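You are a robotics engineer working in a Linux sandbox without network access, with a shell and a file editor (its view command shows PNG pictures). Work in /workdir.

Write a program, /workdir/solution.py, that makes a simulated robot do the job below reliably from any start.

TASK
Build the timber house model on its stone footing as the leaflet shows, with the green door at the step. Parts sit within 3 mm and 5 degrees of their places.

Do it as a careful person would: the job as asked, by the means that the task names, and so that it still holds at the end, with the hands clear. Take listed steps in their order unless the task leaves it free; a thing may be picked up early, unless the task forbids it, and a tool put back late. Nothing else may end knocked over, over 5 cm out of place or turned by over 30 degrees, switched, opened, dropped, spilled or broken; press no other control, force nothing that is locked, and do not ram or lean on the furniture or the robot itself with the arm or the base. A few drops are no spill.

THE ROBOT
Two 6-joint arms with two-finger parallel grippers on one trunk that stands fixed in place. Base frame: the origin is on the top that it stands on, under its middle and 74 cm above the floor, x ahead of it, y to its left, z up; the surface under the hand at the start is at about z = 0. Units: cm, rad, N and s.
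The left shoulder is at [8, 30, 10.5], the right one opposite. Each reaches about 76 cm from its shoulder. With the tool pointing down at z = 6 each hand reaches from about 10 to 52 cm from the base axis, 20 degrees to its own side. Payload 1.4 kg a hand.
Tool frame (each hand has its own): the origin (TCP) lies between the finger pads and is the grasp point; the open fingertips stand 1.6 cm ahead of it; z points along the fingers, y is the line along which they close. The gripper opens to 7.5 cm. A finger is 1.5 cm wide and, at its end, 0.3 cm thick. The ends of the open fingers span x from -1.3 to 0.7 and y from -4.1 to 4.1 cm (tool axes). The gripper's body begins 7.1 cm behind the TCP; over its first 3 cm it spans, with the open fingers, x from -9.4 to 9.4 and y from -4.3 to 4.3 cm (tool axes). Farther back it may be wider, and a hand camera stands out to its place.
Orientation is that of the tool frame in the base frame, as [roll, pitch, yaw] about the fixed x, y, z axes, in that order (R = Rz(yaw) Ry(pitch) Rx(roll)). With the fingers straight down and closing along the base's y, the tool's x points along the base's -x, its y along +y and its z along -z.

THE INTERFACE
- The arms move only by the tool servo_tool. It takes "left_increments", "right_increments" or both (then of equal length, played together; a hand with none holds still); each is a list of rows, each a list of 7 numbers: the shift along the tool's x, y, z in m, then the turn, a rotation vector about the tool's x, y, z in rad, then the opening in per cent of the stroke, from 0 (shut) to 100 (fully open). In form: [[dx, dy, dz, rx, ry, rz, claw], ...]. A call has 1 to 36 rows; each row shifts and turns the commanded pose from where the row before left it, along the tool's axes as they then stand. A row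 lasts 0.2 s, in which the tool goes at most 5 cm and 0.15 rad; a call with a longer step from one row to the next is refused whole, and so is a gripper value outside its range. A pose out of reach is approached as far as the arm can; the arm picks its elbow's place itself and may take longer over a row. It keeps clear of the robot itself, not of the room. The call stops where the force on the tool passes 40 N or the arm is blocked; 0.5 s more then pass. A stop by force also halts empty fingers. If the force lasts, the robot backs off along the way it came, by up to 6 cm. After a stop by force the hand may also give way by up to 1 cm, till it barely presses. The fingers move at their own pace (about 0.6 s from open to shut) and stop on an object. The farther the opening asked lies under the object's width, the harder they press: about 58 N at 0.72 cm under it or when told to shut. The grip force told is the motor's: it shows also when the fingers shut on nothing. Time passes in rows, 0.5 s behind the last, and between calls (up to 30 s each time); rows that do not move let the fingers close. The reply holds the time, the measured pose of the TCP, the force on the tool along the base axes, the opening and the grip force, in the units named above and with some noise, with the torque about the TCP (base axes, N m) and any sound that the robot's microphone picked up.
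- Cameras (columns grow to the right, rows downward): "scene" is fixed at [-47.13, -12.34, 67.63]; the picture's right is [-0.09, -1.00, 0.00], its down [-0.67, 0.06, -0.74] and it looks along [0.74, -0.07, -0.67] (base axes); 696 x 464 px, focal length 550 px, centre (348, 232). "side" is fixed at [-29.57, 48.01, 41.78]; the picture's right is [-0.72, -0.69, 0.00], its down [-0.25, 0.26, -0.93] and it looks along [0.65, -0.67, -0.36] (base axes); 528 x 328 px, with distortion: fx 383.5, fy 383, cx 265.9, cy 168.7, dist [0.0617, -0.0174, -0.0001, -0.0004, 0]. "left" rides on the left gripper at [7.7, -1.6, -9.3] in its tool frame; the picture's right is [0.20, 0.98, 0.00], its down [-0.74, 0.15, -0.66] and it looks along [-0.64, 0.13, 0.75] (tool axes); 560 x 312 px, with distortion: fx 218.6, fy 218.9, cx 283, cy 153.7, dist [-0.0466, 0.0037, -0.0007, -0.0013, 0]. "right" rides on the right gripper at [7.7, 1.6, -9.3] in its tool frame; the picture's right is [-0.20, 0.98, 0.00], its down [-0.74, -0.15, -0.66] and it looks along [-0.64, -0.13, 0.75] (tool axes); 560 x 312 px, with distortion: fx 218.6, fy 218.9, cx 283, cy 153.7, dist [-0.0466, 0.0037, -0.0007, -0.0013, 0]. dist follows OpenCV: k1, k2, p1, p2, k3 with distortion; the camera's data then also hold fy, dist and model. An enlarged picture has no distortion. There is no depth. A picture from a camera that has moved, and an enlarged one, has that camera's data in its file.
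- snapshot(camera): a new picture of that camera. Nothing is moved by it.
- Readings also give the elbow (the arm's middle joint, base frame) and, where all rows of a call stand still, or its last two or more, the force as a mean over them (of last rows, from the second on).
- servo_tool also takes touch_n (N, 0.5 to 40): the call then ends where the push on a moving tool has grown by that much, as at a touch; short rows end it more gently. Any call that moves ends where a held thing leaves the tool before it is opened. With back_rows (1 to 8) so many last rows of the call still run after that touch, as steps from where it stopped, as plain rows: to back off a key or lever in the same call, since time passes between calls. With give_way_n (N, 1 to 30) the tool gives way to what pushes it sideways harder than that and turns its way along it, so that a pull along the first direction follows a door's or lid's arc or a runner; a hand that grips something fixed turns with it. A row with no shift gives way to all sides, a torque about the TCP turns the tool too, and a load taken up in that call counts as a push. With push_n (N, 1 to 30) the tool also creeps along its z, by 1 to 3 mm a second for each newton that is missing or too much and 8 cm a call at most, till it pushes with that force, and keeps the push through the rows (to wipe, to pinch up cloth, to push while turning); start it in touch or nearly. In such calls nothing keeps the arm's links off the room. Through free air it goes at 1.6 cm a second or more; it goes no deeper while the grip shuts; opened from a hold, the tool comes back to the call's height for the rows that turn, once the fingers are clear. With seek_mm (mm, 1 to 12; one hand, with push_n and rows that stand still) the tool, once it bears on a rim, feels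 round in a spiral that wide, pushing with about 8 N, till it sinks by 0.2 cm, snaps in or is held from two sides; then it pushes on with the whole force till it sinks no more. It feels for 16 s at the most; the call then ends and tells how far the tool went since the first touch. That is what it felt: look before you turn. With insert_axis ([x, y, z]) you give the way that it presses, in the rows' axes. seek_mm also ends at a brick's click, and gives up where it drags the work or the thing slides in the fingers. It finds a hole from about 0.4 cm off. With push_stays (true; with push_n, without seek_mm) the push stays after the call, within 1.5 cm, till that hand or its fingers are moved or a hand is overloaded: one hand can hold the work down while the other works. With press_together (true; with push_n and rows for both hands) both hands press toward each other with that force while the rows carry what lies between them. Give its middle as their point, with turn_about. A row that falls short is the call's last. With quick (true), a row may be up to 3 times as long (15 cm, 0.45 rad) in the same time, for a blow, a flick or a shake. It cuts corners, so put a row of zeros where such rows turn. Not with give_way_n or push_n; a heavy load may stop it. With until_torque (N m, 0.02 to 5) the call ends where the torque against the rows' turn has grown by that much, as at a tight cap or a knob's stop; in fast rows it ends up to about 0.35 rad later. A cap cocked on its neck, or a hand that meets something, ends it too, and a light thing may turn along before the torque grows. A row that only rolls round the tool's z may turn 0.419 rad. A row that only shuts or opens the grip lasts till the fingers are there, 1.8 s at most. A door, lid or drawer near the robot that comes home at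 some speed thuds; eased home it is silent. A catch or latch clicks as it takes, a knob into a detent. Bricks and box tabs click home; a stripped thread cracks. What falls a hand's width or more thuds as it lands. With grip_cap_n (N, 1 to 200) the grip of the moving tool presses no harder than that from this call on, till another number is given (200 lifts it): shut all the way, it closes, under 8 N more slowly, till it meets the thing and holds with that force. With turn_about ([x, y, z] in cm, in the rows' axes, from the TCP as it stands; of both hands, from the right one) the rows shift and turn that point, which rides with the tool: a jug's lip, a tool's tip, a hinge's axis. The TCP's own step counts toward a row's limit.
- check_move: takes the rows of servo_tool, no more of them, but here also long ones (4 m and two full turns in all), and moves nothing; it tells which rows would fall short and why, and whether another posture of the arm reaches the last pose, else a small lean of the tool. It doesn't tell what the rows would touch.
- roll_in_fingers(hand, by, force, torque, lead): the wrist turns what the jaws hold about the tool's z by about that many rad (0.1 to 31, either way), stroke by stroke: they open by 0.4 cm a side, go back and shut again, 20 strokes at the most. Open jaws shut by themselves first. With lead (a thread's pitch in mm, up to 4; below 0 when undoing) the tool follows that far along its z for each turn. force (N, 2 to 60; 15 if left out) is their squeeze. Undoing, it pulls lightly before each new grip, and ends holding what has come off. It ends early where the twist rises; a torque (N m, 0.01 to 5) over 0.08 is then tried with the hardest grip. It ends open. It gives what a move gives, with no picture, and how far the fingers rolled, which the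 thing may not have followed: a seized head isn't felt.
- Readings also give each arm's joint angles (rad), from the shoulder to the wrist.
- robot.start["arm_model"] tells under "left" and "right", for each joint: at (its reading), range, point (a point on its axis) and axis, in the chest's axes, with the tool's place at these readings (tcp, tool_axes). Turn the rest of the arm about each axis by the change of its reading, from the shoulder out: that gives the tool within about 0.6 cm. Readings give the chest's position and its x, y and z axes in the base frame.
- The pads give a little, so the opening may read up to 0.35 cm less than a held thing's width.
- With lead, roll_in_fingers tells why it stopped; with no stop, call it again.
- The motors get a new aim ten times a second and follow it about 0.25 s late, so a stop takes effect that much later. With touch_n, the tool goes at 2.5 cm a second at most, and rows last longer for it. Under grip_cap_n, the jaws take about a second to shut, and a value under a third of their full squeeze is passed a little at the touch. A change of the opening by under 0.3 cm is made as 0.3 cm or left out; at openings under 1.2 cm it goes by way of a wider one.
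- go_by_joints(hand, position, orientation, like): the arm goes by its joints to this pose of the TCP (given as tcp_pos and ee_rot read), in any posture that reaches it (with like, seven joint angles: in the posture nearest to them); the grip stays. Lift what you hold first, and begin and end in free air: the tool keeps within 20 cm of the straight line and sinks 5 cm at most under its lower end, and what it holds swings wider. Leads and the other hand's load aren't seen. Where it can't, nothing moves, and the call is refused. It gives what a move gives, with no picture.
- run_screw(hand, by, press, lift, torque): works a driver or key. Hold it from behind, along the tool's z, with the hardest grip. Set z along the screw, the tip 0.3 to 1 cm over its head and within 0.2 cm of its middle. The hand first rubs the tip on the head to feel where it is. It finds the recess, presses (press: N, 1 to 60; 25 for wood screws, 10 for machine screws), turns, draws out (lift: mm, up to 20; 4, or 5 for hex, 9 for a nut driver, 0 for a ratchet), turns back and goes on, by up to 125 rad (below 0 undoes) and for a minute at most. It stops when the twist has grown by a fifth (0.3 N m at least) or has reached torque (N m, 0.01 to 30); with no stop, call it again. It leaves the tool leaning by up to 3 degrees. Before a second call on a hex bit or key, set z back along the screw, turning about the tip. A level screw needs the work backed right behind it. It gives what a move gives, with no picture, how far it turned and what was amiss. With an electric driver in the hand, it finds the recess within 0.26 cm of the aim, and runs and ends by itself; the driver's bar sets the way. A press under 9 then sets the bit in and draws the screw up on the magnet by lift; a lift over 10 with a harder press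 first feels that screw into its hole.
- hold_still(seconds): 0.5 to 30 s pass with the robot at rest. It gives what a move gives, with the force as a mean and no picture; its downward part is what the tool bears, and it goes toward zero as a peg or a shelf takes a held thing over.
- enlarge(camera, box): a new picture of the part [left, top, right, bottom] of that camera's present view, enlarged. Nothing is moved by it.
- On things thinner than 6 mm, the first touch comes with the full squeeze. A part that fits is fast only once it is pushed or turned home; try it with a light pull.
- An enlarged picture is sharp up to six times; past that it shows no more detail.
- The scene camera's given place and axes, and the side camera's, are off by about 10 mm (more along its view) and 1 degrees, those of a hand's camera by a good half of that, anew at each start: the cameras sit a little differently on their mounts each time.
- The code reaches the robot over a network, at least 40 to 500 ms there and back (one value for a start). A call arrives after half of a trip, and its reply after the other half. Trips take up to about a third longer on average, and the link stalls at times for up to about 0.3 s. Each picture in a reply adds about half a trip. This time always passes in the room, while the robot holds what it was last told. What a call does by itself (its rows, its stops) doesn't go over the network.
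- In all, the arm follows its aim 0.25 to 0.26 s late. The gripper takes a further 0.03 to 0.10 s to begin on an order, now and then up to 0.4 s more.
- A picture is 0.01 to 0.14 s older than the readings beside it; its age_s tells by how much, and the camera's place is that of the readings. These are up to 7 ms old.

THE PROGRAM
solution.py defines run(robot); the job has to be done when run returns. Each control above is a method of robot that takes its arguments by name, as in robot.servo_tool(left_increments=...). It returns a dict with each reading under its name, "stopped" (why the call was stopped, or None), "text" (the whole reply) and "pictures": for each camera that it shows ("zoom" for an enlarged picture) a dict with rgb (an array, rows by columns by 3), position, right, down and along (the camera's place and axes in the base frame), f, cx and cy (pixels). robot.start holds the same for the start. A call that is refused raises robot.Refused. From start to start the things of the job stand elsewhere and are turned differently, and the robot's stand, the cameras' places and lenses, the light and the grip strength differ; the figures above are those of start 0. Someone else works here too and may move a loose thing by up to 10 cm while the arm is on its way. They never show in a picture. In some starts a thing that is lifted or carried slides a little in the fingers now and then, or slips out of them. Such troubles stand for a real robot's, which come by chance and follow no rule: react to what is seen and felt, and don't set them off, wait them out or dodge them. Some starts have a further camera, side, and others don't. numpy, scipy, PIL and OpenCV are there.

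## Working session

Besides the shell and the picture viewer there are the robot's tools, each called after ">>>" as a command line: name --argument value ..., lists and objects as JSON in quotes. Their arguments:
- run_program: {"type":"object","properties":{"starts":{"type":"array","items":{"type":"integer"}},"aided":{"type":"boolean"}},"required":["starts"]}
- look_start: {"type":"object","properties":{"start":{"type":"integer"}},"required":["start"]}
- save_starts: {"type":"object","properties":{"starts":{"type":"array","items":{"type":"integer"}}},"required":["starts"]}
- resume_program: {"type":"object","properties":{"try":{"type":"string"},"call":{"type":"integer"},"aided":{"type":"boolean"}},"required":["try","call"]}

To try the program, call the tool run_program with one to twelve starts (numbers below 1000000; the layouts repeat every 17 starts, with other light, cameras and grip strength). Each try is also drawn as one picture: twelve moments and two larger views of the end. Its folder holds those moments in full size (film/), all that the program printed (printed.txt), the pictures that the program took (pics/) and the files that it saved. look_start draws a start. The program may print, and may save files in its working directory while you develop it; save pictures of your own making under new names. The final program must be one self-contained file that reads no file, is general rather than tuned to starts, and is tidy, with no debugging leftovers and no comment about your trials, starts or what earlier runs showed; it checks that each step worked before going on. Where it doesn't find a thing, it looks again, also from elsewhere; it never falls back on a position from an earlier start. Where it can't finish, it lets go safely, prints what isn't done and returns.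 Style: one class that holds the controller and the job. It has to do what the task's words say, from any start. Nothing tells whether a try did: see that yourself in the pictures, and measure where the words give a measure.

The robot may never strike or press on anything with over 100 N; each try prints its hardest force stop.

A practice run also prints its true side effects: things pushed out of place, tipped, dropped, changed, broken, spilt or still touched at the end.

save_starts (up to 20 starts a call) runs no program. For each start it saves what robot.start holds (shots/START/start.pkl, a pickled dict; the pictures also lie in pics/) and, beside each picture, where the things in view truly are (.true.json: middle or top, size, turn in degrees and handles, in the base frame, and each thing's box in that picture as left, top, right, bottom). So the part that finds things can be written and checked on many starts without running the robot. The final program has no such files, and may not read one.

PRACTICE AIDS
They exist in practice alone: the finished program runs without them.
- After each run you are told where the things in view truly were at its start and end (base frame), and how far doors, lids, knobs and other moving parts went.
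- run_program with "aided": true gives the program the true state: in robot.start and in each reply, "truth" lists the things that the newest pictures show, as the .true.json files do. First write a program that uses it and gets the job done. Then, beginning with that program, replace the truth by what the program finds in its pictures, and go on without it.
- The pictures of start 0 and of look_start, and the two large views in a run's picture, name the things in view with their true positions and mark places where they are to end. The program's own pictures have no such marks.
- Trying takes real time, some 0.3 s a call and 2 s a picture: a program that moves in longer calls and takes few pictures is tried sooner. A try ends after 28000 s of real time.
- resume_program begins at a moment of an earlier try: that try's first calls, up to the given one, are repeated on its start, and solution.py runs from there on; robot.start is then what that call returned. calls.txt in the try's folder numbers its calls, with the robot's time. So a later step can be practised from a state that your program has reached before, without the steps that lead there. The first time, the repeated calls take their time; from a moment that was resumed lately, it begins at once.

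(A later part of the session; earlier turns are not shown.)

```bash
cd /workdir && ls && wc -l src/*.py && cat src/a_math.py
```

```text
dev.py
exp
mont.py
pics
py
runs
shots
solution.py
src
start0
v
  361 src/a_math.py
  161 src/b_pic.py
  273 src/c_filter.py
  190 src/d_move.py
  283 src/e_find.py
 1268 total
"""Build the timber house model with two arms and their cameras.

The parts are known solids. A Kalman filter fits their edges to the pictures and so
estimates both where they are and how far the arms' readings are off. Each part is
looked at, picked with a grasp that also suits its place, lined up by eye, lowered
and checked. Units: cm, rad, N.
"""
import itertools
from types import SimpleNamespace as Record

import cv2
import numpy as np
from scipy.linalg import block_diag
from scipy.ndimage import gaussian_filter1d, maximum_filter, maximum_filter1d
from scipy.sparse.csgraph import dijkstra
from scipy.spatial import ConvexHull
from scipy.spatial.distance import cdist
from scipy.spatial.transform import Rotation

DEG = np.pi / 180


# ---------------------------------------------------------------- rigid motions

def turn(axis, angle):
    angle = np.asarray(angle, float)
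    pose = np.zeros(angle.shape + (4, 4)) + np.eye(4)
    i, j = (axis + 1) % 3, (axis + 2) % 3
    pose[..., i, i] = pose[..., j, j] = np.cos(angle)
    pose[..., j, i], pose[..., i, j] = np.sin(angle), -np.sin(angle)
    return pose


def shift(x=0.0, y=0.0, z=0.0):
    offset = np.stack(np.broadcast_arrays(x, y, z), -1)
    pose = np.zeros(offset.shape[:-1] + (4, 4)) + np.eye(4)
    pose[..., :3, 3] = offset
    return pose


def frame(axes, origin=(0, 0, 0)):
    """The pose whose x, y and z axes lie nearest to the three given ones."""
    left, _, right = np.linalg.svd(np.transpose(axes))
    pose = shift(*origin)
    pose[:3, :3] = left @ right
    return pose


def inv(pose):
    return np.linalg.inv(pose)


def apply(pose, points):
    return points @ np.swapaxes(pose[..., :3, :3], -1, -2) + pose[..., None, :3, 3]


def from_twist(twist):
    pose = shift(*twist[:3])
    pose[:3, :3] = Rotation.from_rotvec(twist[3:]).as_matrix()
    return pose


def to_twist(pose):
    return np.r_[pose[:3, 3], Rotation.from_matrix(pose[:3, :3]).as_rotvec()]


def adjoint(pose):
    """Takes a small twist in the pose's own axes to the base frame."""
    rotation = pose[:3, :3]
    lever = np.cross(pose[:3, 3], rotation.T).T
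    return np.block([[rotation, lever], [np.zeros((3, 3)), rotation]])


def unit(vectors):
    return vectors / np.maximum(np.linalg.norm(vectors, axis=-1, keepdims=True), 1e-9)


# ---------------------------------------------------------------- the robot

JOINT_AXES = (2, 1, 1, 1, 0, 2)
JOINT_OFFSETS = shift(np.array([0, 2, 0, -6, 0, 0]), 0, np.array([0, 0, 26.4, 24.5, 7.4, 0]))
TCP = shift(4.4, 0, 16.62)
LOWER = np.array([-2.583, -1.536, 0.035, -1.536, -1.536, -2.059])
UPPER = np.array([2.583, 2.059, 3.054, 1.536, 1.536, 2.059])
FRICTION = np.array([0.006, 0.010, 0.012, 0.005, 0.010, 0.010])  # how far a joint trails its aim
LEAD = np.array([0.0035, 0.010, 0.0055, 0.005, 0.005, 0.0045])  # by how much its aim must lead a moving joint
LEAD_BIAS = np.array([0, -0.003, 0.0045, -0.004, 0, 0])
SIDEWAYS = np.array([True, False, False, False, True, True])    # the joints that rest in a plumb move
LINK_MASSES = np.array([0, 1.47, 0.98, 0.47, 0.4, 0.7])
LINK_CENTRES = np.array([[0, 0, 0], [0, 0, 13], [-5, 0, 12], [0, 0, 5], [0, 0, 2], [0.5, 0, 6]])
LEVERS = np.array([40, 40, 35, 22, 18, 10])                     # how far the hand moves for a joint's turn
PARKED = np.array([0, -0.35, 1.3, 1.45, 0, 0])
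MARGIN = 2.0                                                    # kept around the arm on its way
STROKE = 7.5
ROW_UNITS = np.array([100, 100, 100, 1, 1, 1])

# What the filter learns of an arm, six numbers each: (expected value, spread).
ARM_ERRORS = (
    ([0, 0.005, 0, 0, 0, 0], [0.015, 0.025, 0.025, 0.045, 0.045, 0.045]),        # joint zeros
    ([0, 0.0012, 0.0004, 0.006, 0.013, 0], [1e-4, 1e-3, 1e-3, 6e-3, 0.01, 1e-4]),  # sag per N m
    ([0.45, 0.07, 0.05, 0.1, 0.08, 0.14], [0.15, 0.06, 0.06, 0.1, 0.08, 0.1]),  # play per lag
    ([0] * 6, [0.001, 0.001, 0.0012, 0.0015, 0.0015, 0.0015]),                  # the rest
    ([0, 0, 0, 0, -0.012, 0], [0.9, 0.5, 0.35, 0.009, 0.013, 0.002]),           # shoulder's place
    ([0] * 6, [0.45, 0.45, 0.9, 0.01, 0.01, 0.01]),                             # camera's mount
)

# The robot's bulk as balls (x, y, z, radius), link by link.
LINK_BALLS = (
    [(0, 0, -6, 4.6), (2, 0, 0, 4.8)],
    [(0, 0, z, 3.8) for z in (5, 9, 13, 17, 21)] + [(0, 0, 26.4, 5)],
    [(-4, 0, 3, 4.8), (-6, 0, 24.5, 4.5)] + [(-6, 0, z, 3.7) for z in (7, 11, 15, 19)],
    [(-3.5, 0, 2, 3.8), (-5, 0, 7.4, 4.2)],
    [(0, 0, 0, 4)],
)
HAND_BALLS = ([(x, y, -7.5, 1.7) for x in (-8.4, -5.8, -3.2, -0.6) for y in (-3.4, -1.1, 1.1, 3.4)]
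              + [(-4.4, 0, z, 3.4) for z in (-11, -14)] + [(-8.4, 0, -9.8, 1.8)]
              + [(x, 0, -11.8, 1.3) for x in (0, 2, 4, 6)])
FINGER_ROWS = ((1.3, -0.9, 0.3), (0.7, -1.5, 0.36), (0, -2.2, 0.46), (-0.8, -3, 0.6),  # z, far x, radius
               (-1.8, -4, 0.8), (-3, -5.4, 1), (-4.5, -8, 1.3), (-6, -9.6, 1.5))
FINGER_BALLS = np.array([(x, r, z, r) for z, far, r in FINGER_ROWS
                         for x in np.linspace(0.7 - r, far + r, 2 + int((0.7 - far - 2 * r) / (1.3 * r)))])
STAND_BALLS = np.array([(0, 0, 2, 5), (0, 0, 8, 4), (-13, 0, 65, 7.5)]  # the mast and the arms' feet
                       + [(max(-0.38 * (z - 8), -15), 0, z, 2.7) for z in range(12, 61, 3)]
                       + [(x, y0 + y, -0.8, 2.3) for x in (4, 8) for y0 in (-30, 30) for y in (-8.5, -6, 6, 8.5)])


def link_poses(angles):
    """The six links in the shoulder's frame; the angles may come in any array of sixes."""
    poses, pose = [], np.eye(4)
    for k, axis in enumerate(JOINT_AXES):
        pose = pose @ JOINT_OFFSETS[k] @ turn(axis, angles[..., k])
        poses.append(pose)
    return np.stack(poses, -3)


def forward(angles):
    return link_poses(angles)[..., 5, :, :] @ TCP


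def inverse(pose):
    """Joint angles for tool poses in the shoulder's frame; nan where out of reach."""
    upper, fore, bend = 26.4, np.hypot(24.5, 6), np.arctan2(6, 24.5)
    wrist = (pose @ inv(TCP))[..., :3, 3]
    pan = np.arctan2(wrist[..., 1], wrist[..., 0])
    rest = turn(2, -pan) @ pose
    pitch = np.arctan2(rest[..., 0, 2], rest[..., 2, 2]) % (2 * np.pi)
    out = np.hypot(wrist[..., 0], wrist[..., 1]) - 2 - 7.4 * np.sin(pitch)
    up = wrist[..., 2] - 7.4 * np.cos(pitch)
    cosine = (out ** 2 + up ** 2 - upper ** 2 - fore ** 2) / (2 * upper * fore)
    elbow = np.arccos(np.where(np.abs(cosine) < 1, cosine, np.nan))
    lean = np.arctan2(out, up) - np.arctan2(fore * np.sin(elbow), upper + fore * cosine)
    return np.stack([pan, lean, elbow + bend, pitch - lean - elbow - bend,
                     -np.arcsin(np.clip(rest[..., 1, 2], -1, 1)),
                     np.arctan2(rest[..., 1, 0], rest[..., 1, 1])], -1)


def joint_room(angles):
    """How far the angles are from joint limits and from a straight or locked arm."""
    room = np.minimum(angles - LOWER, UPPER - angles) - [0, 0, 0.45, 0, 0.2, 0]
    wrist = link_poses(angles)[..., 4, :2, 3]
    off_axis = (wrist[..., 0] * np.cos(angles[..., 0]) + wrist[..., 1] * np.sin(angles[..., 0]) - 9) / 20
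    return np.nan_to_num(np.minimum(room.min(-1), off_axis), nan=-1)


def gravity_torques(angles):
    poses = link_poses(angles)
    centres = apply(poses, LINK_CENTRES[:, None])[..., 0, :]
    torques = []
    for k, axis in enumerate(JOINT_AXES):
        lever = LINK_MASSES[k:] @ (centres[..., k:, :] - poses[..., k, None, :3, 3])
        torques.append((np.cross(lever, [0, 0, -0.0981]) * poses[..., k, :3, axis]).sum(-1))
    return np.stack(torques, -1)


# ---------------------------------------------------------------- the parts

CREAM, BLACK, PINE, BROWN, RED, WHITE, GREEN, GREY = range(8)
PAINTS = (  # hue, least and most brightness, tolerance
    ((1, 0.92, 0.785), 18, 250, 0.035), ((1, 0.97, 0.97), 0, 48, 0.12),
    ((1, 0.77, 0.48), 18, 255, 0.06), ((1, 0.58, 0.32), 6, 190, 0.06),
    ((1, 0.25, 0.22), 6, 190, 0.13), ((1, 0.99, 0.97), 75, 255, 0.035),
    ((0.35, 1, 0.5), 12, 160, 0.15), ((1, 1, 1), 28, 255, 0.04))


def box(x0, x1, y0, y1, z0, z1):
    return np.array(list(itertools.product((x0, x1), (y0, y1), (z0, z1))), float)


def block(half_x, half_y, z0, z1, x=0.0):
    return box(x - half_x, x + half_x, -half_y, half_y, z0, z1)


def prism(axis, start, end, outline):
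    return np.array([np.insert(np.array(p, float), axis, t) for p in outline for t in (start, end)])


def rod(x, *rings):
    return np.array([(x + r * np.cos(a), r * np.sin(a), z) for z, r in rings
                     for a in np.arange(12) * np.pi / 6])


def footing_solids():
    solids = [(block(4.97, 8, 1.3, 2.5), CREAM)]
    for side in (-1, 1):
        span = (0, 6 * side - 1.03, 6 * side + 1.03)
        solids.append((box(7.03 * side, 10 * side, -8, 8, 1.3, 2.5), CREAM))
        solids.append((prism(*span, [(s * y, z) for s in (-1, 1)
                                     for y, z in ((2.96, 1.3), (2.96, 2.36), (2.85, 2.5))]), CREAM))
        solids += [(prism(*span, [(8 * s, 1.3), (8 * s, 2.5), (5.15 * s, 2.5), (5.04 * s, 2.36),
                                  (5.04 * s, 1.3)]), CREAM) for s in (-1, 1)]
    return solids + [(block(10, 8, 0, 1.3), BLACK), (box(-1.78, 1.78, -7.38, -5.82, 2.5, 2.97), PINE)]


def post_solids():
    lip = [(-1, 0), (-0.355, 0), (-0.355, 7.65), (-0.5, 7.8), (-1, 7.8)]
    corner = np.vstack([box(0.355, 1, 0.355, 1, 0, 7.65), box(0.5, 1, 0.5, 1, 7.8, 7.8)[::2]])
    return [(box(-1, 0.5, -1, 0.5, 0, 7.8), BROWN), (prism(0, 0.5, 1, lip), BROWN),
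            (prism(1, 0.5, 1, lip), BROWN), (corner, BROWN),
            (rod(0, (7.8, 0.355), (9.45, 0.355), (9.8, 0.2)), PINE)]


def wall_solids(half_length, half_window, *windows):
    return [(block(half_length, 0.3, 0, 6.5), RED)] + [
        (block(half_window, 0.305, 2.74, 5.11, x), GREY) for x in windows]


def gable_solids():
    return [(block(1, 5.8, 0, 1.2), BROWN), (block(0.4, 0.65, 1.2, 3.45), RED)] + [
        (prism(0, -0.4, 0.4, [(0.65 * s, 1.2), (5.8 * s, 1.2), (0.8 * s, 4.7), (0.65 * s, 4.55)]), RED)
        for s in (-1, 1)]


def roof_solids():
    return [(block(8.6, 0.9, 5, 6.4), BLACK)] + [
        (prism(0, -8.6, 8.6, [(6.88 * s, 0), (7.2 * s, 0.47), (0.9 * s, 5.03), (0.6 * s, 4.53)]), BLACK)
        for s in (-1, 1)]


def rack_solids():
    cuts = [-10.1] + [y + 0.38 * s for y in SLOTS for s in (-1, 1)] + [10.1]
    return [(block(3.9, 10.1, 0, 0.6), PINE)] + [
        (box(-3.9, 3.9, a, b, 0.6, 2.18), PINE) for a, b in zip(cuts[::2], cuts[1::2])]


SLOTS = (-8.25, -2.75, 2.75, 8.25)
SOLIDS = {  # each thing as convex solids with their paints; the origin is the middle of its foot
    "footing": footing_solids(),
    "post": post_solids(),
    "end wall": wall_solids(3.425, 1.115, 0),
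    "window wall": wall_solids(5.425, 1.0, -2.33, 2.33),
    "door wall": wall_solids(5.425, 1.12, -3.2, 3.2) + [(block(1.41, 0.305, 0.01, 5.36), GREY),
                                                        (block(1.1, 0.31, 0.02, 5.05), GREEN)],
    "plate": [(block(7.6, 0.985, 0, 1), PINE)] + [(rod(x, (-0.005, 0.41), (1.005, 0.41)), BLACK)
                                                  for x in (-6, 6)],
    "gable": gable_solids(),
    "ridge beam": [(block(7.8, 0.6, 0.62, 2), PINE), (block(5.55, 0.6, 0, 0.62), PINE),
                   (block(0.4, 0.4, 2, 5.2), PINE)],
    "roof": roof_solids(),
    "chimney": [(block(1.1, 1.1, 0, 3), WHITE), (block(0.46, 0.46, -0.005, 3.005), BLACK)],
    "rack": rack_solids(),
    "full rack": rack_solids() + [(box(-3.425, 3.425, y - 0.3, y + 0.3, 0.6, 7.1), RED) for y in SLOTS],
    "leaflet": [(prism(0, -21, 21, [(-9.65, 0), (-9.35, 0), (5.95, 26.5), (5.65, 26.5)]), WHITE),
                (block(21, 9.65, 0, 0.3), WHITE),
                (prism(0, -13, 13, [(-9.2, 0.3), (9.65, 0.3), (1, 18)]), WHITE)],
}


def depths(shape, points):
    """For each point and solid: how far outside of it the point lies (at least)."""
    return np.maximum.reduceat(points @ shape.planes[:, :3].T + shape.planes[:, 3], shape.first, axis=-1)


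def make_shape(kind):
    """The faces of a thing, and points along its edges."""
    planes, paints, points, ways, lengths = [], [], [], [], []
    for corners, paint in SOLIDS[kind]:
        faces = np.unique(ConvexHull(corners).equations.round(6), axis=0)
        planes.append(faces)
        paints += [paint] * len(faces)
        on_face = np.abs(corners @ faces[:, :3].T + faces[:, 3]) < 1e-4
        for i, j in itertools.combinations(range(len(corners)), 2):
            if (on_face[i] & on_face[j]).sum() >= 2:
                edge = corners[j] - corners[i]
                count = int(np.clip(round(np.linalg.norm(edge) / 0.25), 1, 60))
                points += list(corners[i] + np.outer(np.arange(count) + 0.5, edge / count))
                ways += [unit(edge)] * count
                lengths += [np.linalg.norm(edge)] * count
    corners = np.vstack([c for c, _ in SOLIDS[kind]])
    sizes = [len(p) for p in planes]
    shape = Record(planes=np.vstack(planes), first=np.cumsum([0] + sizes[:-1]), paints=np.array(paints),
                   solid=np.repeat(np.arange(len(sizes)), sizes), corners=corners,
                   solids=SOLIDS[kind], low=corners.min(0), high=corners.max(0))
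    shape.middle, shape.radius = (shape.low + shape.high) / 2, np.linalg.norm(shape.high - shape.low) / 2

    # Keep only edges that show: not those buried, or where two solids of one paint lie flush.
    points, ways, lengths = np.array(points), np.array(ways), np.array(lengths)
    across = unit(np.cross(ways, [0.31, 0.52, 0.79]))
    around = np.arange(24)[:, None, None] * np.pi / 12
    depth = depths(shape, points + 0.003 * (across * np.cos(around) + np.cross(ways, across) * np.sin(around)))
    inside, paint = depth.min(-1) < 0, shape.paints[shape.first][depth.argmin(-1)]
    mixed = np.where(inside, paint, -1).max(0) > np.where(inside, paint, 99).min(0)
    shows = np.flatnonzero((inside.sum(0) < 24) & ((inside.sum(0) != 12) | mixed))
    shows = shows[np.sort(np.unique((points[shows] * 20).round(), axis=0, return_index=True)[1])]
    shape.points, shape.ways, shape.lengths = points[shows], ways[shows], lengths[shows]
    shape.steps = shape.lengths / np.clip((shape.lengths / 0.25).round(), 1, 60)
    shape.skin = shape.points[np.unique((shape.points / 1.2).round(), axis=0, return_index=True)[1]]
    if kind == "footing":  # the sockets' walls lie in deep shade
        upright = np.abs(shape.planes[:, 2]) < 0.1
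        shape.paints[upright & (np.abs(shape.planes[:, 3]) < 7.5) & (shape.paints == CREAM)] = BLACK
    return shape


SHAPES = {kind: make_shape(kind) for kind in SOLIDS}
FALLEN = {"gable": [(1, 99.7)], "roof": [(0, 136.6), (1, 90), (0, 180)], "footing": [], "leaflet": [],
          "rack": [], "full rack": []}


def fallen_rests(kind):
    """The ways in which a thing can lie when it does not stand upright."""
    shape = SHAPES[kind]
    tipped = [turn(axis, angle * DEG) @ shift(*-shape.middle) for axis, angle in FALLEN.get(kind, [(0, 90)])]
    return [shift(z=-apply(pose, shape.corners)[:, 2].min()) @ pose for pose in tipped]


def cast(scene, rays):
    """Where rays from the origin first meet the scene, a list of (shape, pose)."""
    hit = Record(depth=np.full(len(rays), 1e3), paint=np.full(len(rays), -1), normal=np.zeros((len(rays), 3)))
    headings = unit(rays)
    for shape, pose in scene:
        middle = pose[:3, :3] @ shape.middle + pose[:3, 3]
        near = np.flatnonzero(middle @ middle - (headings @ middle) ** 2 < shape.radius ** 2)
        if not len(near):
            continue
        normals = shape.planes[:, :3] @ pose[:3, :3].T
        slope = rays[near] @ normals.T + 1e-12
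        reach = (normals @ pose[:3, 3] - shape.planes[:, 3]) / slope
        entering = np.where(slope < 0, reach, -1e9)
        enter = np.maximum.reduceat(entering, shape.first, axis=1)
        leave = np.minimum.reduceat(np.where(slope > 0, reach, 1e9), shape.first, axis=1)
        enter[(enter > leave) | (enter < 0)] = 1e9
        nearer = enter.min(1) < hit.depth[near]
        near, enter = near[nearer], enter[nearer]
        face = np.where(shape.solid == enter.argmin(1)[:, None], entering[nearer], -1e9).argmax(1)
        hit.depth[near], hit.paint[near], hit.normal[near] = enter.min(1), shape.paints[face], normals[face]
    return hit


def distance(scene, points, limit=12.0):
    """How far the points are from the scene at least, up to the limit."""
    flat = points.reshape(-1, 3)
    least = np.full(len(flat), limit)
    for shape, pose in scene:
        middle = pose[:3, :3] @ shape.middle + pose[:3, 3]
        near = np.flatnonzero(((flat - middle) ** 2).sum(1) < (shape.radius + limit) ** 2)
        local = apply(inv(pose), flat[near])
        rough = np.linalg.norm(np.maximum(np.abs(local - shape.middle) - shape.high + shape.middle, 0), axis=1)
        close = rough < least[near]
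        fine = depths(shape, local[close]).min(-1)
        near = near[close]
        least[near] = np.minimum(least[near], np.where(fine > 0, np.maximum(fine, rough[close]), fine))
    return least.reshape(points.shape[:-1])
```

```bash
cd /workdir && cat src/b_pic.py src/c_filter.py
```

```text
# ---------------------------------------------------------------- pictures

def paint_table():
    """How well each colour, in steps of four, fits each paint."""
    colours = np.stack(np.meshgrid(*[np.arange(2, 256, 4.0)] * 3, indexing="ij"), -1).reshape(-1, 3)
    size = np.linalg.norm(colours, axis=1)
    fits = []
    for hue, least, most, tolerance in PAINTS:
        brightness = np.clip(colours @ hue / np.dot(hue, hue), least, most)
        miss = np.linalg.norm(colours - np.outer(brightness, hue), axis=1)
        fits.append(np.exp(-0.5 * (miss / (4 + tolerance * size)) ** 2))
    return np.stack(fits, -1).astype(np.float32)


PAINT_FIT = paint_table()
PAINT_SHARE = PAINT_FIT ** 2 / (0.7 * PAINT_FIT ** 2 + 0.01 + (PAINT_FIT ** 2 @ [0.3, 0.3, 0.3, 0.3, 0.3, 0, 0, 1])[:, None])
REACH = 24                                    # how far from an expected edge it is sought, px
OFFSETS = np.arange(-REACH, REACH + 0.1, 0.5)


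def colour_index(rgb):
    level = np.clip(rgb, 0, 255).astype(np.int32) >> 2
    return (level[..., 0] << 12) + (level[..., 1] << 6) + level[..., 2]


def project(view, points):
    return view.centre + view.focal * points[..., :2] / np.maximum(points[..., 2:], 0.1)


def rays_through(view, pixels):
    return np.c_[(pixels - view.centre) / view.focal, np.ones(len(pixels))]


def in_sight(view, points, border=3):
    """Which points (camera frame) are in the picture and not behind the robot."""
    pixels = project(view, points)
    size = np.array(view.rgb.shape[1::-1])
    within = (points[..., 2] > 2) & (pixels > border).all(-1) & (pixels < size - 1 - border).all(-1)
    column, row = np.moveaxis(np.clip(pixels, 0, size - 1).astype(int), -1, 0)
    return within & (view.robot_depth[row, column] > points[..., 2])


def ball_depths(view, balls):
    """A picture of how near the balls (camera frame) come."""
    depth = np.full(view.rgb.shape[:2], 1e3, np.float32)
    for ball in balls[np.argsort(-balls[:, 2])]:
        centre, radius = ball[:3], ball[3]
        pixel = project(view, centre)
        if centre[2] > radius + 1 and np.abs(pixel).max() < 3000:
            size = view.focal * radius * np.linalg.norm(centre) / centre[2] ** 2 + 2
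            cv2.circle(depth, pixel.astype(int), int(size), float(centre[2] - radius - 1.5), -1)
    return depth


def edge_points(view, scene, wanted, coarse):
    """Points on those edges of the wanted things of a scene (camera frame) that should show clearly."""
    found = []
    for index in wanted:
        shape, pose = scene[index]
        points = apply(pose, shape.points)
        stride = int(max(1, 4 * coarse * points[:, 2].mean() / (0.25 * view.focal)))
        pick = np.arange(0, len(points), stride)
        pick = pick[in_sight(view, points[pick])]
        found.append(np.c_[points[pick], shape.ways[pick] @ pose[:3, :3].T, shape.steps[pick] * stride,
                           shape.lengths[pick], np.full(len(pick), index)])
    found = np.vstack(found)
    found = found[cast(scene, found[:, :3] / found[:, 2:3]).depth > found[:, 2] - 0.04]
    points, ways, steps, lengths = found[:, :3], found[:, 3:6], found[:, 6], found[:, 7]
    pixels = project(view, points)
    along = (project(view, points + 0.01 * ways) - pixels) * 100
    normals = unit(along)[:, ::-1] * [-1, 1]
    sides = [cast(scene, rays_through(view, pixels + gap * coarse * normals)) for gap in (-2.2, -0.4, 0.4, 2.2)]

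    def alike(a, b):
        smooth = ((a.normal * b.normal).sum(1) > 0.5) & (np.abs(a.depth - b.depth) < 1)
        return (a.paint == b.paint) & (smooth | (a.paint < 0))

    keep = alike(*sides[:2]) & alike(*sides[2:]) & ~alike(*sides[1:3])
    weights = np.minimum(2 * steps / np.clip(lengths, 0.8, 5),
                         np.minimum(steps * np.linalg.norm(along, axis=1) / (8 * coarse), 0.7))
    return Record(points=points[keep], pixels=pixels[keep], normals=normals[keep], weights=weights[keep],
                  paints=np.c_[sides[1].paint, sides[2].paint][keep], thing=found[keep, 8].astype(int))


def edge_profiles(view, edges, coarse):
    """Across each edge point: how much each place looks like that edge, and where steps in colour lie."""
    image = view.rgb.astype(np.float32)
    if coarse > 1:
        image = cv2.GaussianBlur(image, (0, 0), 0.6 * coarse)
    line = edges.pixels[:, None] + coarse * OFFSETS[:, None] * edges.normals[:, None]
    colours = 0
    for aside in (-1.5, 0, 1.5):
        places = (line + aside * coarse * edges.normals[:, None, ::-1] * [1, -1]).astype(np.float32)
        colours += cv2.remap(image, places, None, cv2.INTER_CUBIC, borderMode=cv2.BORDER_REPLICATE) / 3
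    slope = 2 * np.linalg.norm(gaussian_filter1d(colours, 2, axis=1, order=1, mode="nearest"), axis=2)
    likeness = np.minimum(slope / (2.5 + 0.05 * colours.max(2)), 1) ** 2
    index = colour_index(colours)
    for side, way in ((0, -1), (1, 1)):
        own, other = edges.paints[:, side, None], edges.paints[:, 1 - side, None]
        fit = np.where(own >= 0, PAINT_FIT[index, own], 1 - 0.7 * PAINT_FIT[index, other] * (other != WHITE))
        beside = np.clip(np.arange(len(OFFSETS)) + way * np.array([[3], [6]]), 0, len(OFFSETS) - 1)
        likeness *= 0.1 + 0.9 * np.sqrt(fit[:, beside].max(1))
    before, after = np.roll(slope, 1, 1), np.roll(slope, -1, 1)
    peaks = (slope >= before) & (slope > after)
    peaks[:, [0, -1]] = False
    fraction = 0.5 * (before - after) / np.minimum(before - 2 * slope + after, -1e-6)
    return likeness * peaks, OFFSETS + 0.5 * np.clip(fraction, -1, 1)


def best_shifts(modes, likeness, weights, random):
    """Random search for the mix of modes (px per spread) that lays the most points on their edges."""
    rows = np.arange(len(modes))[:, None]
    mean, spread = np.zeros(modes.shape[1]), np.eye(modes.shape[1]) * 1.2
    for _ in range(9):
        tries = mean[:, None] + spread @ random.normal(size=(len(mean), 500))
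        blur = np.clip(0.3 * np.sqrt(((modes @ spread) ** 2).sum(1).mean()), 0.8, 4)
        wide = gaussian_filter1d(maximum_filter1d(likeness, int(2 * blur) * 2 + 1, axis=1), 2 * blur, axis=1)
        column = np.clip((modes @ tries + REACH) * 2 + 0.5, 0, len(OFFSETS) - 1).astype(int)
        best = tries[:, np.argsort(0.5 * (tries ** 2).sum(0) - 2 * weights @ wide[rows, column])[:30]]
        mean = best.mean(1)
        spread = np.linalg.cholesky(0.7 * np.atleast_2d(np.cov(best)) + 0.2 * spread @ spread.T)
    return mean


def paint_evidence(view, paint, scene):
    """For each pixel, how likely it shows this paint and whether it counts: it doesn't on the known scene."""
    grey = (PAINT_FIT[colour_index(view.rgb), GREY] > 0.5) & (view.rgb.min(-1) > 60) & (view.robot_depth > 900)
    table = np.median(np.vstack([view.rgb[grey], [120] * 3]), axis=0)
    index = colour_index(view.rgb * (table.mean() / table))
    if paint == WHITE:  # white is told from the grey table by its brightness alone
        share = np.sqrt(PAINT_FIT[index, GREY]) * np.clip(0.3 + 1.5 * np.log(view.rgb.mean(-1) / table.mean() + 0.01), 0, 1)
    else:
        share = PAINT_SHARE[index, paint]
    evidence = np.dstack([share, np.ones_like(share)]).astype(np.float32)
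    for shape, pose in scene:
        for corners, _ in shape.solids:
            corners = apply(pose, corners)
            if corners[:, 2].min() > 1:
                cv2.fillConvexPoly(evidence, cv2.convexHull(project(view, corners).round().astype(np.int32)), (0, 0))
    return evidence


def level_cuts(shape, rest, cell):
    """Level cuts through a thing at rest as (height, paint, kernel): positive in that paint, negative around it."""
    half = int((np.linalg.norm(apply(rest, shape.corners)[:, :2], axis=1).max() + 2) / cell)
    size = 2 * half + 1
    y, x = (np.mgrid[:3 * size, :3 * size].reshape(2, -1) - 1.5 * size + 0.5) * cell / 3
    top = cast([(shape, shift(z=-900) @ rest)], np.c_[x, y, np.full(len(x), -900)] / 900)
    cuts = []
    for paint in set(top.paint) - {-1, GREY}:
        heights = np.hstack([apply(rest, corners)[:, 2] for corners, own in shape.solids if own == paint])
        for height in np.linspace(heights.max() - 0.3, heights.min() + 0.3, min(1 + int(np.ptp(heights) / 2.2), 4)):
            area = ((top.paint == paint) & (top.depth < 900 - height)).reshape(size, 3, size, 3).mean((1, 3))
            if area.any():
                around = maximum_filter(area > 0, 2 * int(1.5 / cell) + 3) & ~maximum_filter(area > 0.4, 3)
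                weight = min(np.sqrt(area.sum()) * cell, 6)
                cuts.append((height, paint, weight * (area / area.sum() - around / around.sum())))
    total = sum(kernel.clip(0).sum() for _, _, kernel in cuts)
    return [(height, paint, (kernel / total).astype(np.float32)) for height, paint, kernel in cuts]


# ---------------------------------------------------------------- the builder

# Spreads of a pose: x, y, z in cm, then turns about these axes.
ON_TABLE = np.array([0.5, 0.5, 0.002, 1e-4, 1e-4, 0.1])
IN_SLOT = np.array([0.4, 0.03, 0.01, 0.01, 0.001, 0.008])
STOCK = {"footing": 1, "roof": 1, "plate": 2, "ridge beam": 1, "leaflet": 1, "end wall": 2, "window wall": 1,
         "door wall": 1, "gable": 2, "post": 4, "chimney": 1}
ALIKE = {"post": (0, 30, 60), "chimney": (0, 30, 60), "leaflet": (0, 180)}  # turns that paints alone do not tell


class HouseBuilder:
    def __init__(self, robot):
        self.robot = robot
        self.random = np.random.default_rng(0)
        self.cov = np.zeros((0, 0))
        self.things = []
        self.stances = []  # those of earlier views that are still in use
        self.arms = [self.make_arm("left", 1), self.make_arm("right", -1)]
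        self.cameras = {arm.name: arm for arm in self.arms}
        for name in sorted(set(robot.start["pictures"]) & {"scene", "side"}):
            picture = robot.start["pictures"][name]
            self.cameras[name] = Record(
                name=name, errors=np.zeros(6), at=self.add_states([1, 1, 2, 0.018, 0.018, 0.018]), lens=picture,
                mount=frame([picture[axis] for axis in ("right", "down", "along")], picture["position"]))
        self.fixed = list(self.cameras.values())[2:]
        self.take_readings(robot.start, fresh=True)
        self.headroom = 26.5  # the hands stay this high until all things are found
        self.mark_bounds()

    def make_arm(self, name, side):
        expected, spread = np.concatenate(ARM_ERRORS, axis=1)
        mount = frame([[0.203 * side, 0.979, 0], [-0.739, 0.153 * side, -0.657], [-0.643, 0.134 * side, 0.754]],
                      (7.7, -1.6 * side, -9.3))
        return Record(name=name, side=side, shoulder=shift(6, 30 * side, 10.5), mount=mount, errors=expected,
                      at=self.add_states(spread), lens=self.robot.start["pictures"][name], claw=100, held=None,
                      stance=None, leads=[])

    # ------------------------------------------------------------ what is known, and how well

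    def add_states(self, spread):
        at = slice(len(self.cov), len(self.cov) + len(spread))
        self.cov = block_diag(self.cov, np.diag(np.square(spread)))
        return at

    def add_thing(self, kind, pose=np.eye(4), spread=ON_TABLE):
        thing = Record(kind=kind, shape=SHAPES[kind], at=self.add_states(spread), goal=None, studied=False)
        self.things.append(thing)
        self.attach(thing, None, pose, spread)
        return thing

    def remove(self, item):
        """Strike a thing or a kept stance from the filter."""
        self.things = [t for t in self.things if t is not item]
        self.stances = [s for s in self.stances if s is not item]
        self.cov = np.delete(np.delete(self.cov, item.at, 0), item.at, 1)
        for later in self.things + self.stances:
            if later.at.start > item.at.start:
                later.at = slice(later.at.start - 6, later.at.stop - 6)

    def keep(self, view):
        """Keep a view for use after its arm has moved on: it gets small errors of its own."""
        view.stance = Record(**vars(view.stance), errors=np.zeros(6), at=self.add_states([0.12] * 3 + [0.003] * 3))
        self.stances.append(view.stance)
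        return view

    def attach(self, thing, parent, pose, spread, pivot=None):
        """From now on the thing goes with the parent: the table (None), another thing or an arm."""
        thing.parent, thing.local = parent, pose
        thing.pivot = shift(*pose[:3, 3]) if pivot is None else pivot
        self.cov[thing.at, :] = self.cov[:, thing.at] = 0
        self.doubt(thing, spread)

    def doubt(self, thing, spread):
        self.cov[thing.at, thing.at] += np.diag(np.square(spread))

    def belief(self):
        return (self.cov.copy(), [(c, c.errors.copy()) for c in [*self.cameras.values(), *self.stances]],
                [(t, vars(t).copy()) for t in self.things])

    def restore(self, belief):
        self.cov = belief[0].copy()
        for camera, errors in belief[1]:
            camera.errors = errors.copy()
        for thing, fields in belief[2]:
            vars(thing).update(fields)

    def correct(self, change):
        for camera in [*self.cameras.values(), *self.stances]:
            camera.errors = camera.errors + change[camera.at]
        for thing in self.things:
            thing.local = thing.pivot @ from_twist(change[thing.at]) @ inv(thing.pivot) @ thing.local

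    def take_readings(self, reply, fresh=False):
        """Note how the arms stand; fresh, where that is also what they are told to hold."""
        for arm in self.arms:
            pose = shift(*reply[arm.name + "_tcp_pos"])
            pose[:3, :3] = Rotation.from_euler("xyz", reply[arm.name + "_ee_rot"]).as_matrix()
            read = inverse(inv(arm.shoulder) @ pose)
            if fresh is True or fresh is arm:
                arm.aim, arm.command = read, forward(read)
            if arm.stance:
                self.forget(arm, np.abs(read - arm.stance.read).max() / 0.15)
            arm.stance = Record(read=read, torque=gravity_torques(read), gap=reply[arm.name + "_finger_gap"],
                                lag=np.clip(read - arm.aim, -1.3 * FRICTION, 1.3 * FRICTION))
            arm.force = np.array(reply[arm.name + "_force"])

    def forget(self, arm, amount):
        """The small errors that follow no rule change as the arm moves."""
        rest, kept = np.arange(18, 24), np.exp(-amount)
        arm.errors[rest] *= kept
        rest += arm.at.start
        self.cov[rest, :] *= kept
        self.cov[:, rest] *= kept
        self.cov[rest, rest] += (1 - kept ** 2) * np.square(ARM_ERRORS[3][1])

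    def shoulder(self, arm):
        return arm.shoulder @ from_twist(arm.errors[24:30])

    def angles(self, arm, stance=None):
        """The true joint angles."""
        stance = stance or arm.stance
        zero, sag, play, rest = arm.errors[:24].reshape(4, 6)
        return stance.read + zero + sag * stance.torque + play * stance.lag + rest

    def locate(self, item, stance=None):
        """The pose of a thing or an arm's tool, and its twist for each of the filter's numbers."""
        slopes = np.zeros((6, len(self.cov)))
        if item is None:
            return np.eye(4), slopes
        if hasattr(item, "shoulder"):
            stance, shoulder = stance or item.stance, self.shoulder(item)
            links = shoulder @ link_poses(self.angles(item, stance))
            axes = links[range(6), :3, JOINT_AXES]
            twists = np.vstack([np.cross(links[:, :3, 3], axes).T, axes.T])
            slopes[:, item.at][:, :30] = np.hstack([twists, twists * stance.torque, twists * stance.lag, twists,
                                                    adjoint(shoulder)])
            return links[5] @ TCP, slopes
        pose, slopes = self.locate(item.parent)
        slopes[:, item.at] = adjoint(pose @ item.pivot)
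        return pose @ item.local, slopes

    def pose(self, item):
        return self.locate(item)[0]

    def viewpoint(self, camera, stance=None):
        pose, slopes = self.locate(camera if hasattr(camera, "shoulder") else None, stance)
        pose = pose @ camera.mount @ from_twist(camera.errors[-6:])
        slopes[:, camera.at][:, -6:] = adjoint(pose)
        if hasattr(stance, "errors"):
            pose = pose @ from_twist(stance.errors)
            slopes[:, stance.at] = adjoint(pose)
        return pose, slopes

    def vagueness(self, slopes, point):
        """The spread along each axis of a point that moves with these slopes."""
        moves = slopes[:3] + np.cross(slopes[3:].T, point).T
        return np.sqrt(((moves @ self.cov) * moves).sum(1))

    def scene(self, without=(), seen_from=np.eye(4)):
        return [(t.shape, inv(seen_from) @ self.pose(t)) for t in self.things if not any(t is w for w in without)]

    def balls(self, arm, angles, gap):
        """Centres and radii of the balls that make up an arm, fingers first."""
        links = self.shoulder(arm) @ link_poses(angles)
        lens = arm.mount @ from_twist(arm.errors[-6:]) @ [0, 0, -1.2, 1]
        finger = FINGER_BALLS + [0, gap / 2, 0, 0]
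        hand = np.vstack([finger, finger * [1, -1, 1, 1], [*lens[:3], 2.1], HAND_BALLS])
        groups = [(links[..., 5, :, :] @ TCP, hand)]
        groups += [(links[..., k, :, :], np.array(LINK_BALLS[k])) for k in range(4, -1, -1)]
        return (np.concatenate([apply(pose, balls[:, :3]) for pose, balls in groups], -2),
                np.concatenate([balls[:, 3] for _, balls in groups]))

    def standing_balls(self, arm):
        return np.column_stack(self.balls(arm, self.angles(arm), arm.stance.gap))

    # ------------------------------------------------------------ seeing

    def make_view(self, camera, picture, balls=None):
        view = Record(camera=camera, stance=getattr(camera, "stance", None), rgb=picture["rgb"],
                      focal=picture["f"], centre=np.array([picture["cx"], picture["cy"]]) - 0.5)
        if balls is None:
            balls = np.vstack([STAND_BALLS] + [self.standing_balls(arm) for arm in self.arms])
        balls[:, :3] = apply(inv(self.viewpoint(camera)[0]), balls[:, :3])
        view.robot_depth = ball_depths(view, balls)
        return view

    def pixel_slopes(self, view, points, directions, owners):
        """How points (camera frame) of things move in the picture along directions, for each filter number."""
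        pose, own = self.viewpoint(view.camera, view.stance)
        push = np.c_[directions, -(directions * points[:, :2]).sum(1) / points[:, 2]] * view.focal / points[:, 2:]
        push = push @ pose[:3, :3].T
        wrench = np.c_[push, np.cross(apply(pose, points), push)]
        slopes = np.zeros((len(points), len(self.cov)))
        for index in set(owners):
            slopes[owners == index] = wrench[owners == index] @ (self.locate(self.things[index])[1] - own)
        return slopes

    def evidence(self, view, wanted, cov):
        """The edges of the wanted things in a view, at a scale that suits the doubt."""
        pose = self.viewpoint(view.camera, view.stance)[0]
        scene = self.scene(seen_from=pose)
        coarse = 1.0
        while True:
            edges = edge_points(view, scene, wanted, coarse)
            if len(edges.points) < 4:
                return None
            slopes = self.pixel_slopes(view, edges.points, edges.normals, edges.thing) / coarse
            doubt = np.percentile(np.sqrt(((slopes @ cov) * slopes).sum(1)), 90)
            if doubt < 0.4 * REACH or coarse > 1:
                break
            coarse = min(doubt / (0.35 * REACH), 4)
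        likeness, places = edge_profiles(view, edges, coarse)
        grounded = (apply(pose, edges.points)[:, 2] < 0.15) & (edges.paints.min(1) < 0)
        noise = 0.35 ** 2 + (0.012 * view.focal / coarse / edges.points[:, 2]) ** 2
        plain = edges.paints[:, 0] != edges.paints[:, 1]
        return Record(slopes=slopes, likeness=likeness, places=places, thing=edges.thing,
                      weights=edges.weights * np.where(grounded, 0.3, 1), noise=noise * np.where(grounded, 4, 1),
                      telling=np.where(plain, 1, 0.4), coarse=np.full(len(slopes), coarse))

    def fit(self, views, things=None):
        """Fit the things and the cameras to the views.

        Each thing is left with .shown, how much of its edges should show, and .match, the share that does.
        """
        wanted = [k for k, t in enumerate(self.things) if things is None or any(t is w for w in things)]
        for index in wanted:
            self.things[index].shown = self.things[index].match = 0.0
        prior, cov, moved = inv(self.cov), self.cov, np.zeros(len(self.cov))
        for attempt in range(5):
            found = [e for e in (self.evidence(view, wanted, cov) for view in views) if e]
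            if not found:
                return
            edges = Record(**{key: np.concatenate([vars(e)[key] for e in found]) for key in vars(found[0])})
            step = self.search(edges, cov)
            rows = np.arange(len(edges.slopes))
            for gate in (2.5, 1.8, 1.3, 1.1, 1.1):
                gate = gate * np.sqrt(edges.noise + 0.88)
                misses = edges.places - (edges.slopes @ step)[:, None]
                scores = edges.likeness * np.exp(-0.5 * (misses / gate[:, None]) ** 2)
                nearest = scores.argmax(1)
                weights = edges.weights * scores[rows, nearest] / edges.noise
                weights /= 1 + misses[rows, nearest] ** 2 / (4 * edges.noise)
                gained = edges.slopes.T @ (weights[:, None] * edges.slopes)
                step = np.linalg.solve(prior + gained,
                                       edges.slopes.T @ (weights * edges.places[rows, nearest]) - prior @ moved)
            self.correct(step)
            moved += step
            cov = inv(prior + gained / 4)
            if np.abs(edges.slopes @ step).max() < 3 and edges.coarse.max() == 1:
                break
        cov = inv(prior + gained)
        self.cov = (cov + cov.T) / 2
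        hits = [np.minimum(2 * (edges.likeness * np.exp(-0.5 * ((misses - aside) / gate[:, None]) ** 2)).max(1), 1)
                for aside in (0, -10, -5, 5, 10)]
        chance = 0.8 * np.mean(hits[1:], axis=0)
        for index in wanted:
            weights = edges.weights * edges.telling * (edges.thing == index)
            thing = self.things[index]
            thing.shown = weights @ (1 - chance)
            thing.match = weights @ (hits[0] - chance) / max(thing.shown, 1e-6)

    def search(self, edges, cov):
        """A first guess at the correction, where the doubt spans more than a pixel or so."""
        root = np.linalg.cholesky((cov + cov.T) / 2)
        pick = slice(None, None, 1 + len(edges.slopes) // 500)
        modes, weights = edges.slopes[pick] @ root, edges.weights[pick] * pick.step
        power, ways = np.linalg.eigh(modes.T @ (weights[:, None] * modes))
        ways = ways[:, power > 15][:, -14:]
        if not ways.size:
            return np.zeros(len(cov))
        return root @ ways @ best_shifts(modes @ ways, edges.likeness[pick], weights, self.random)
```

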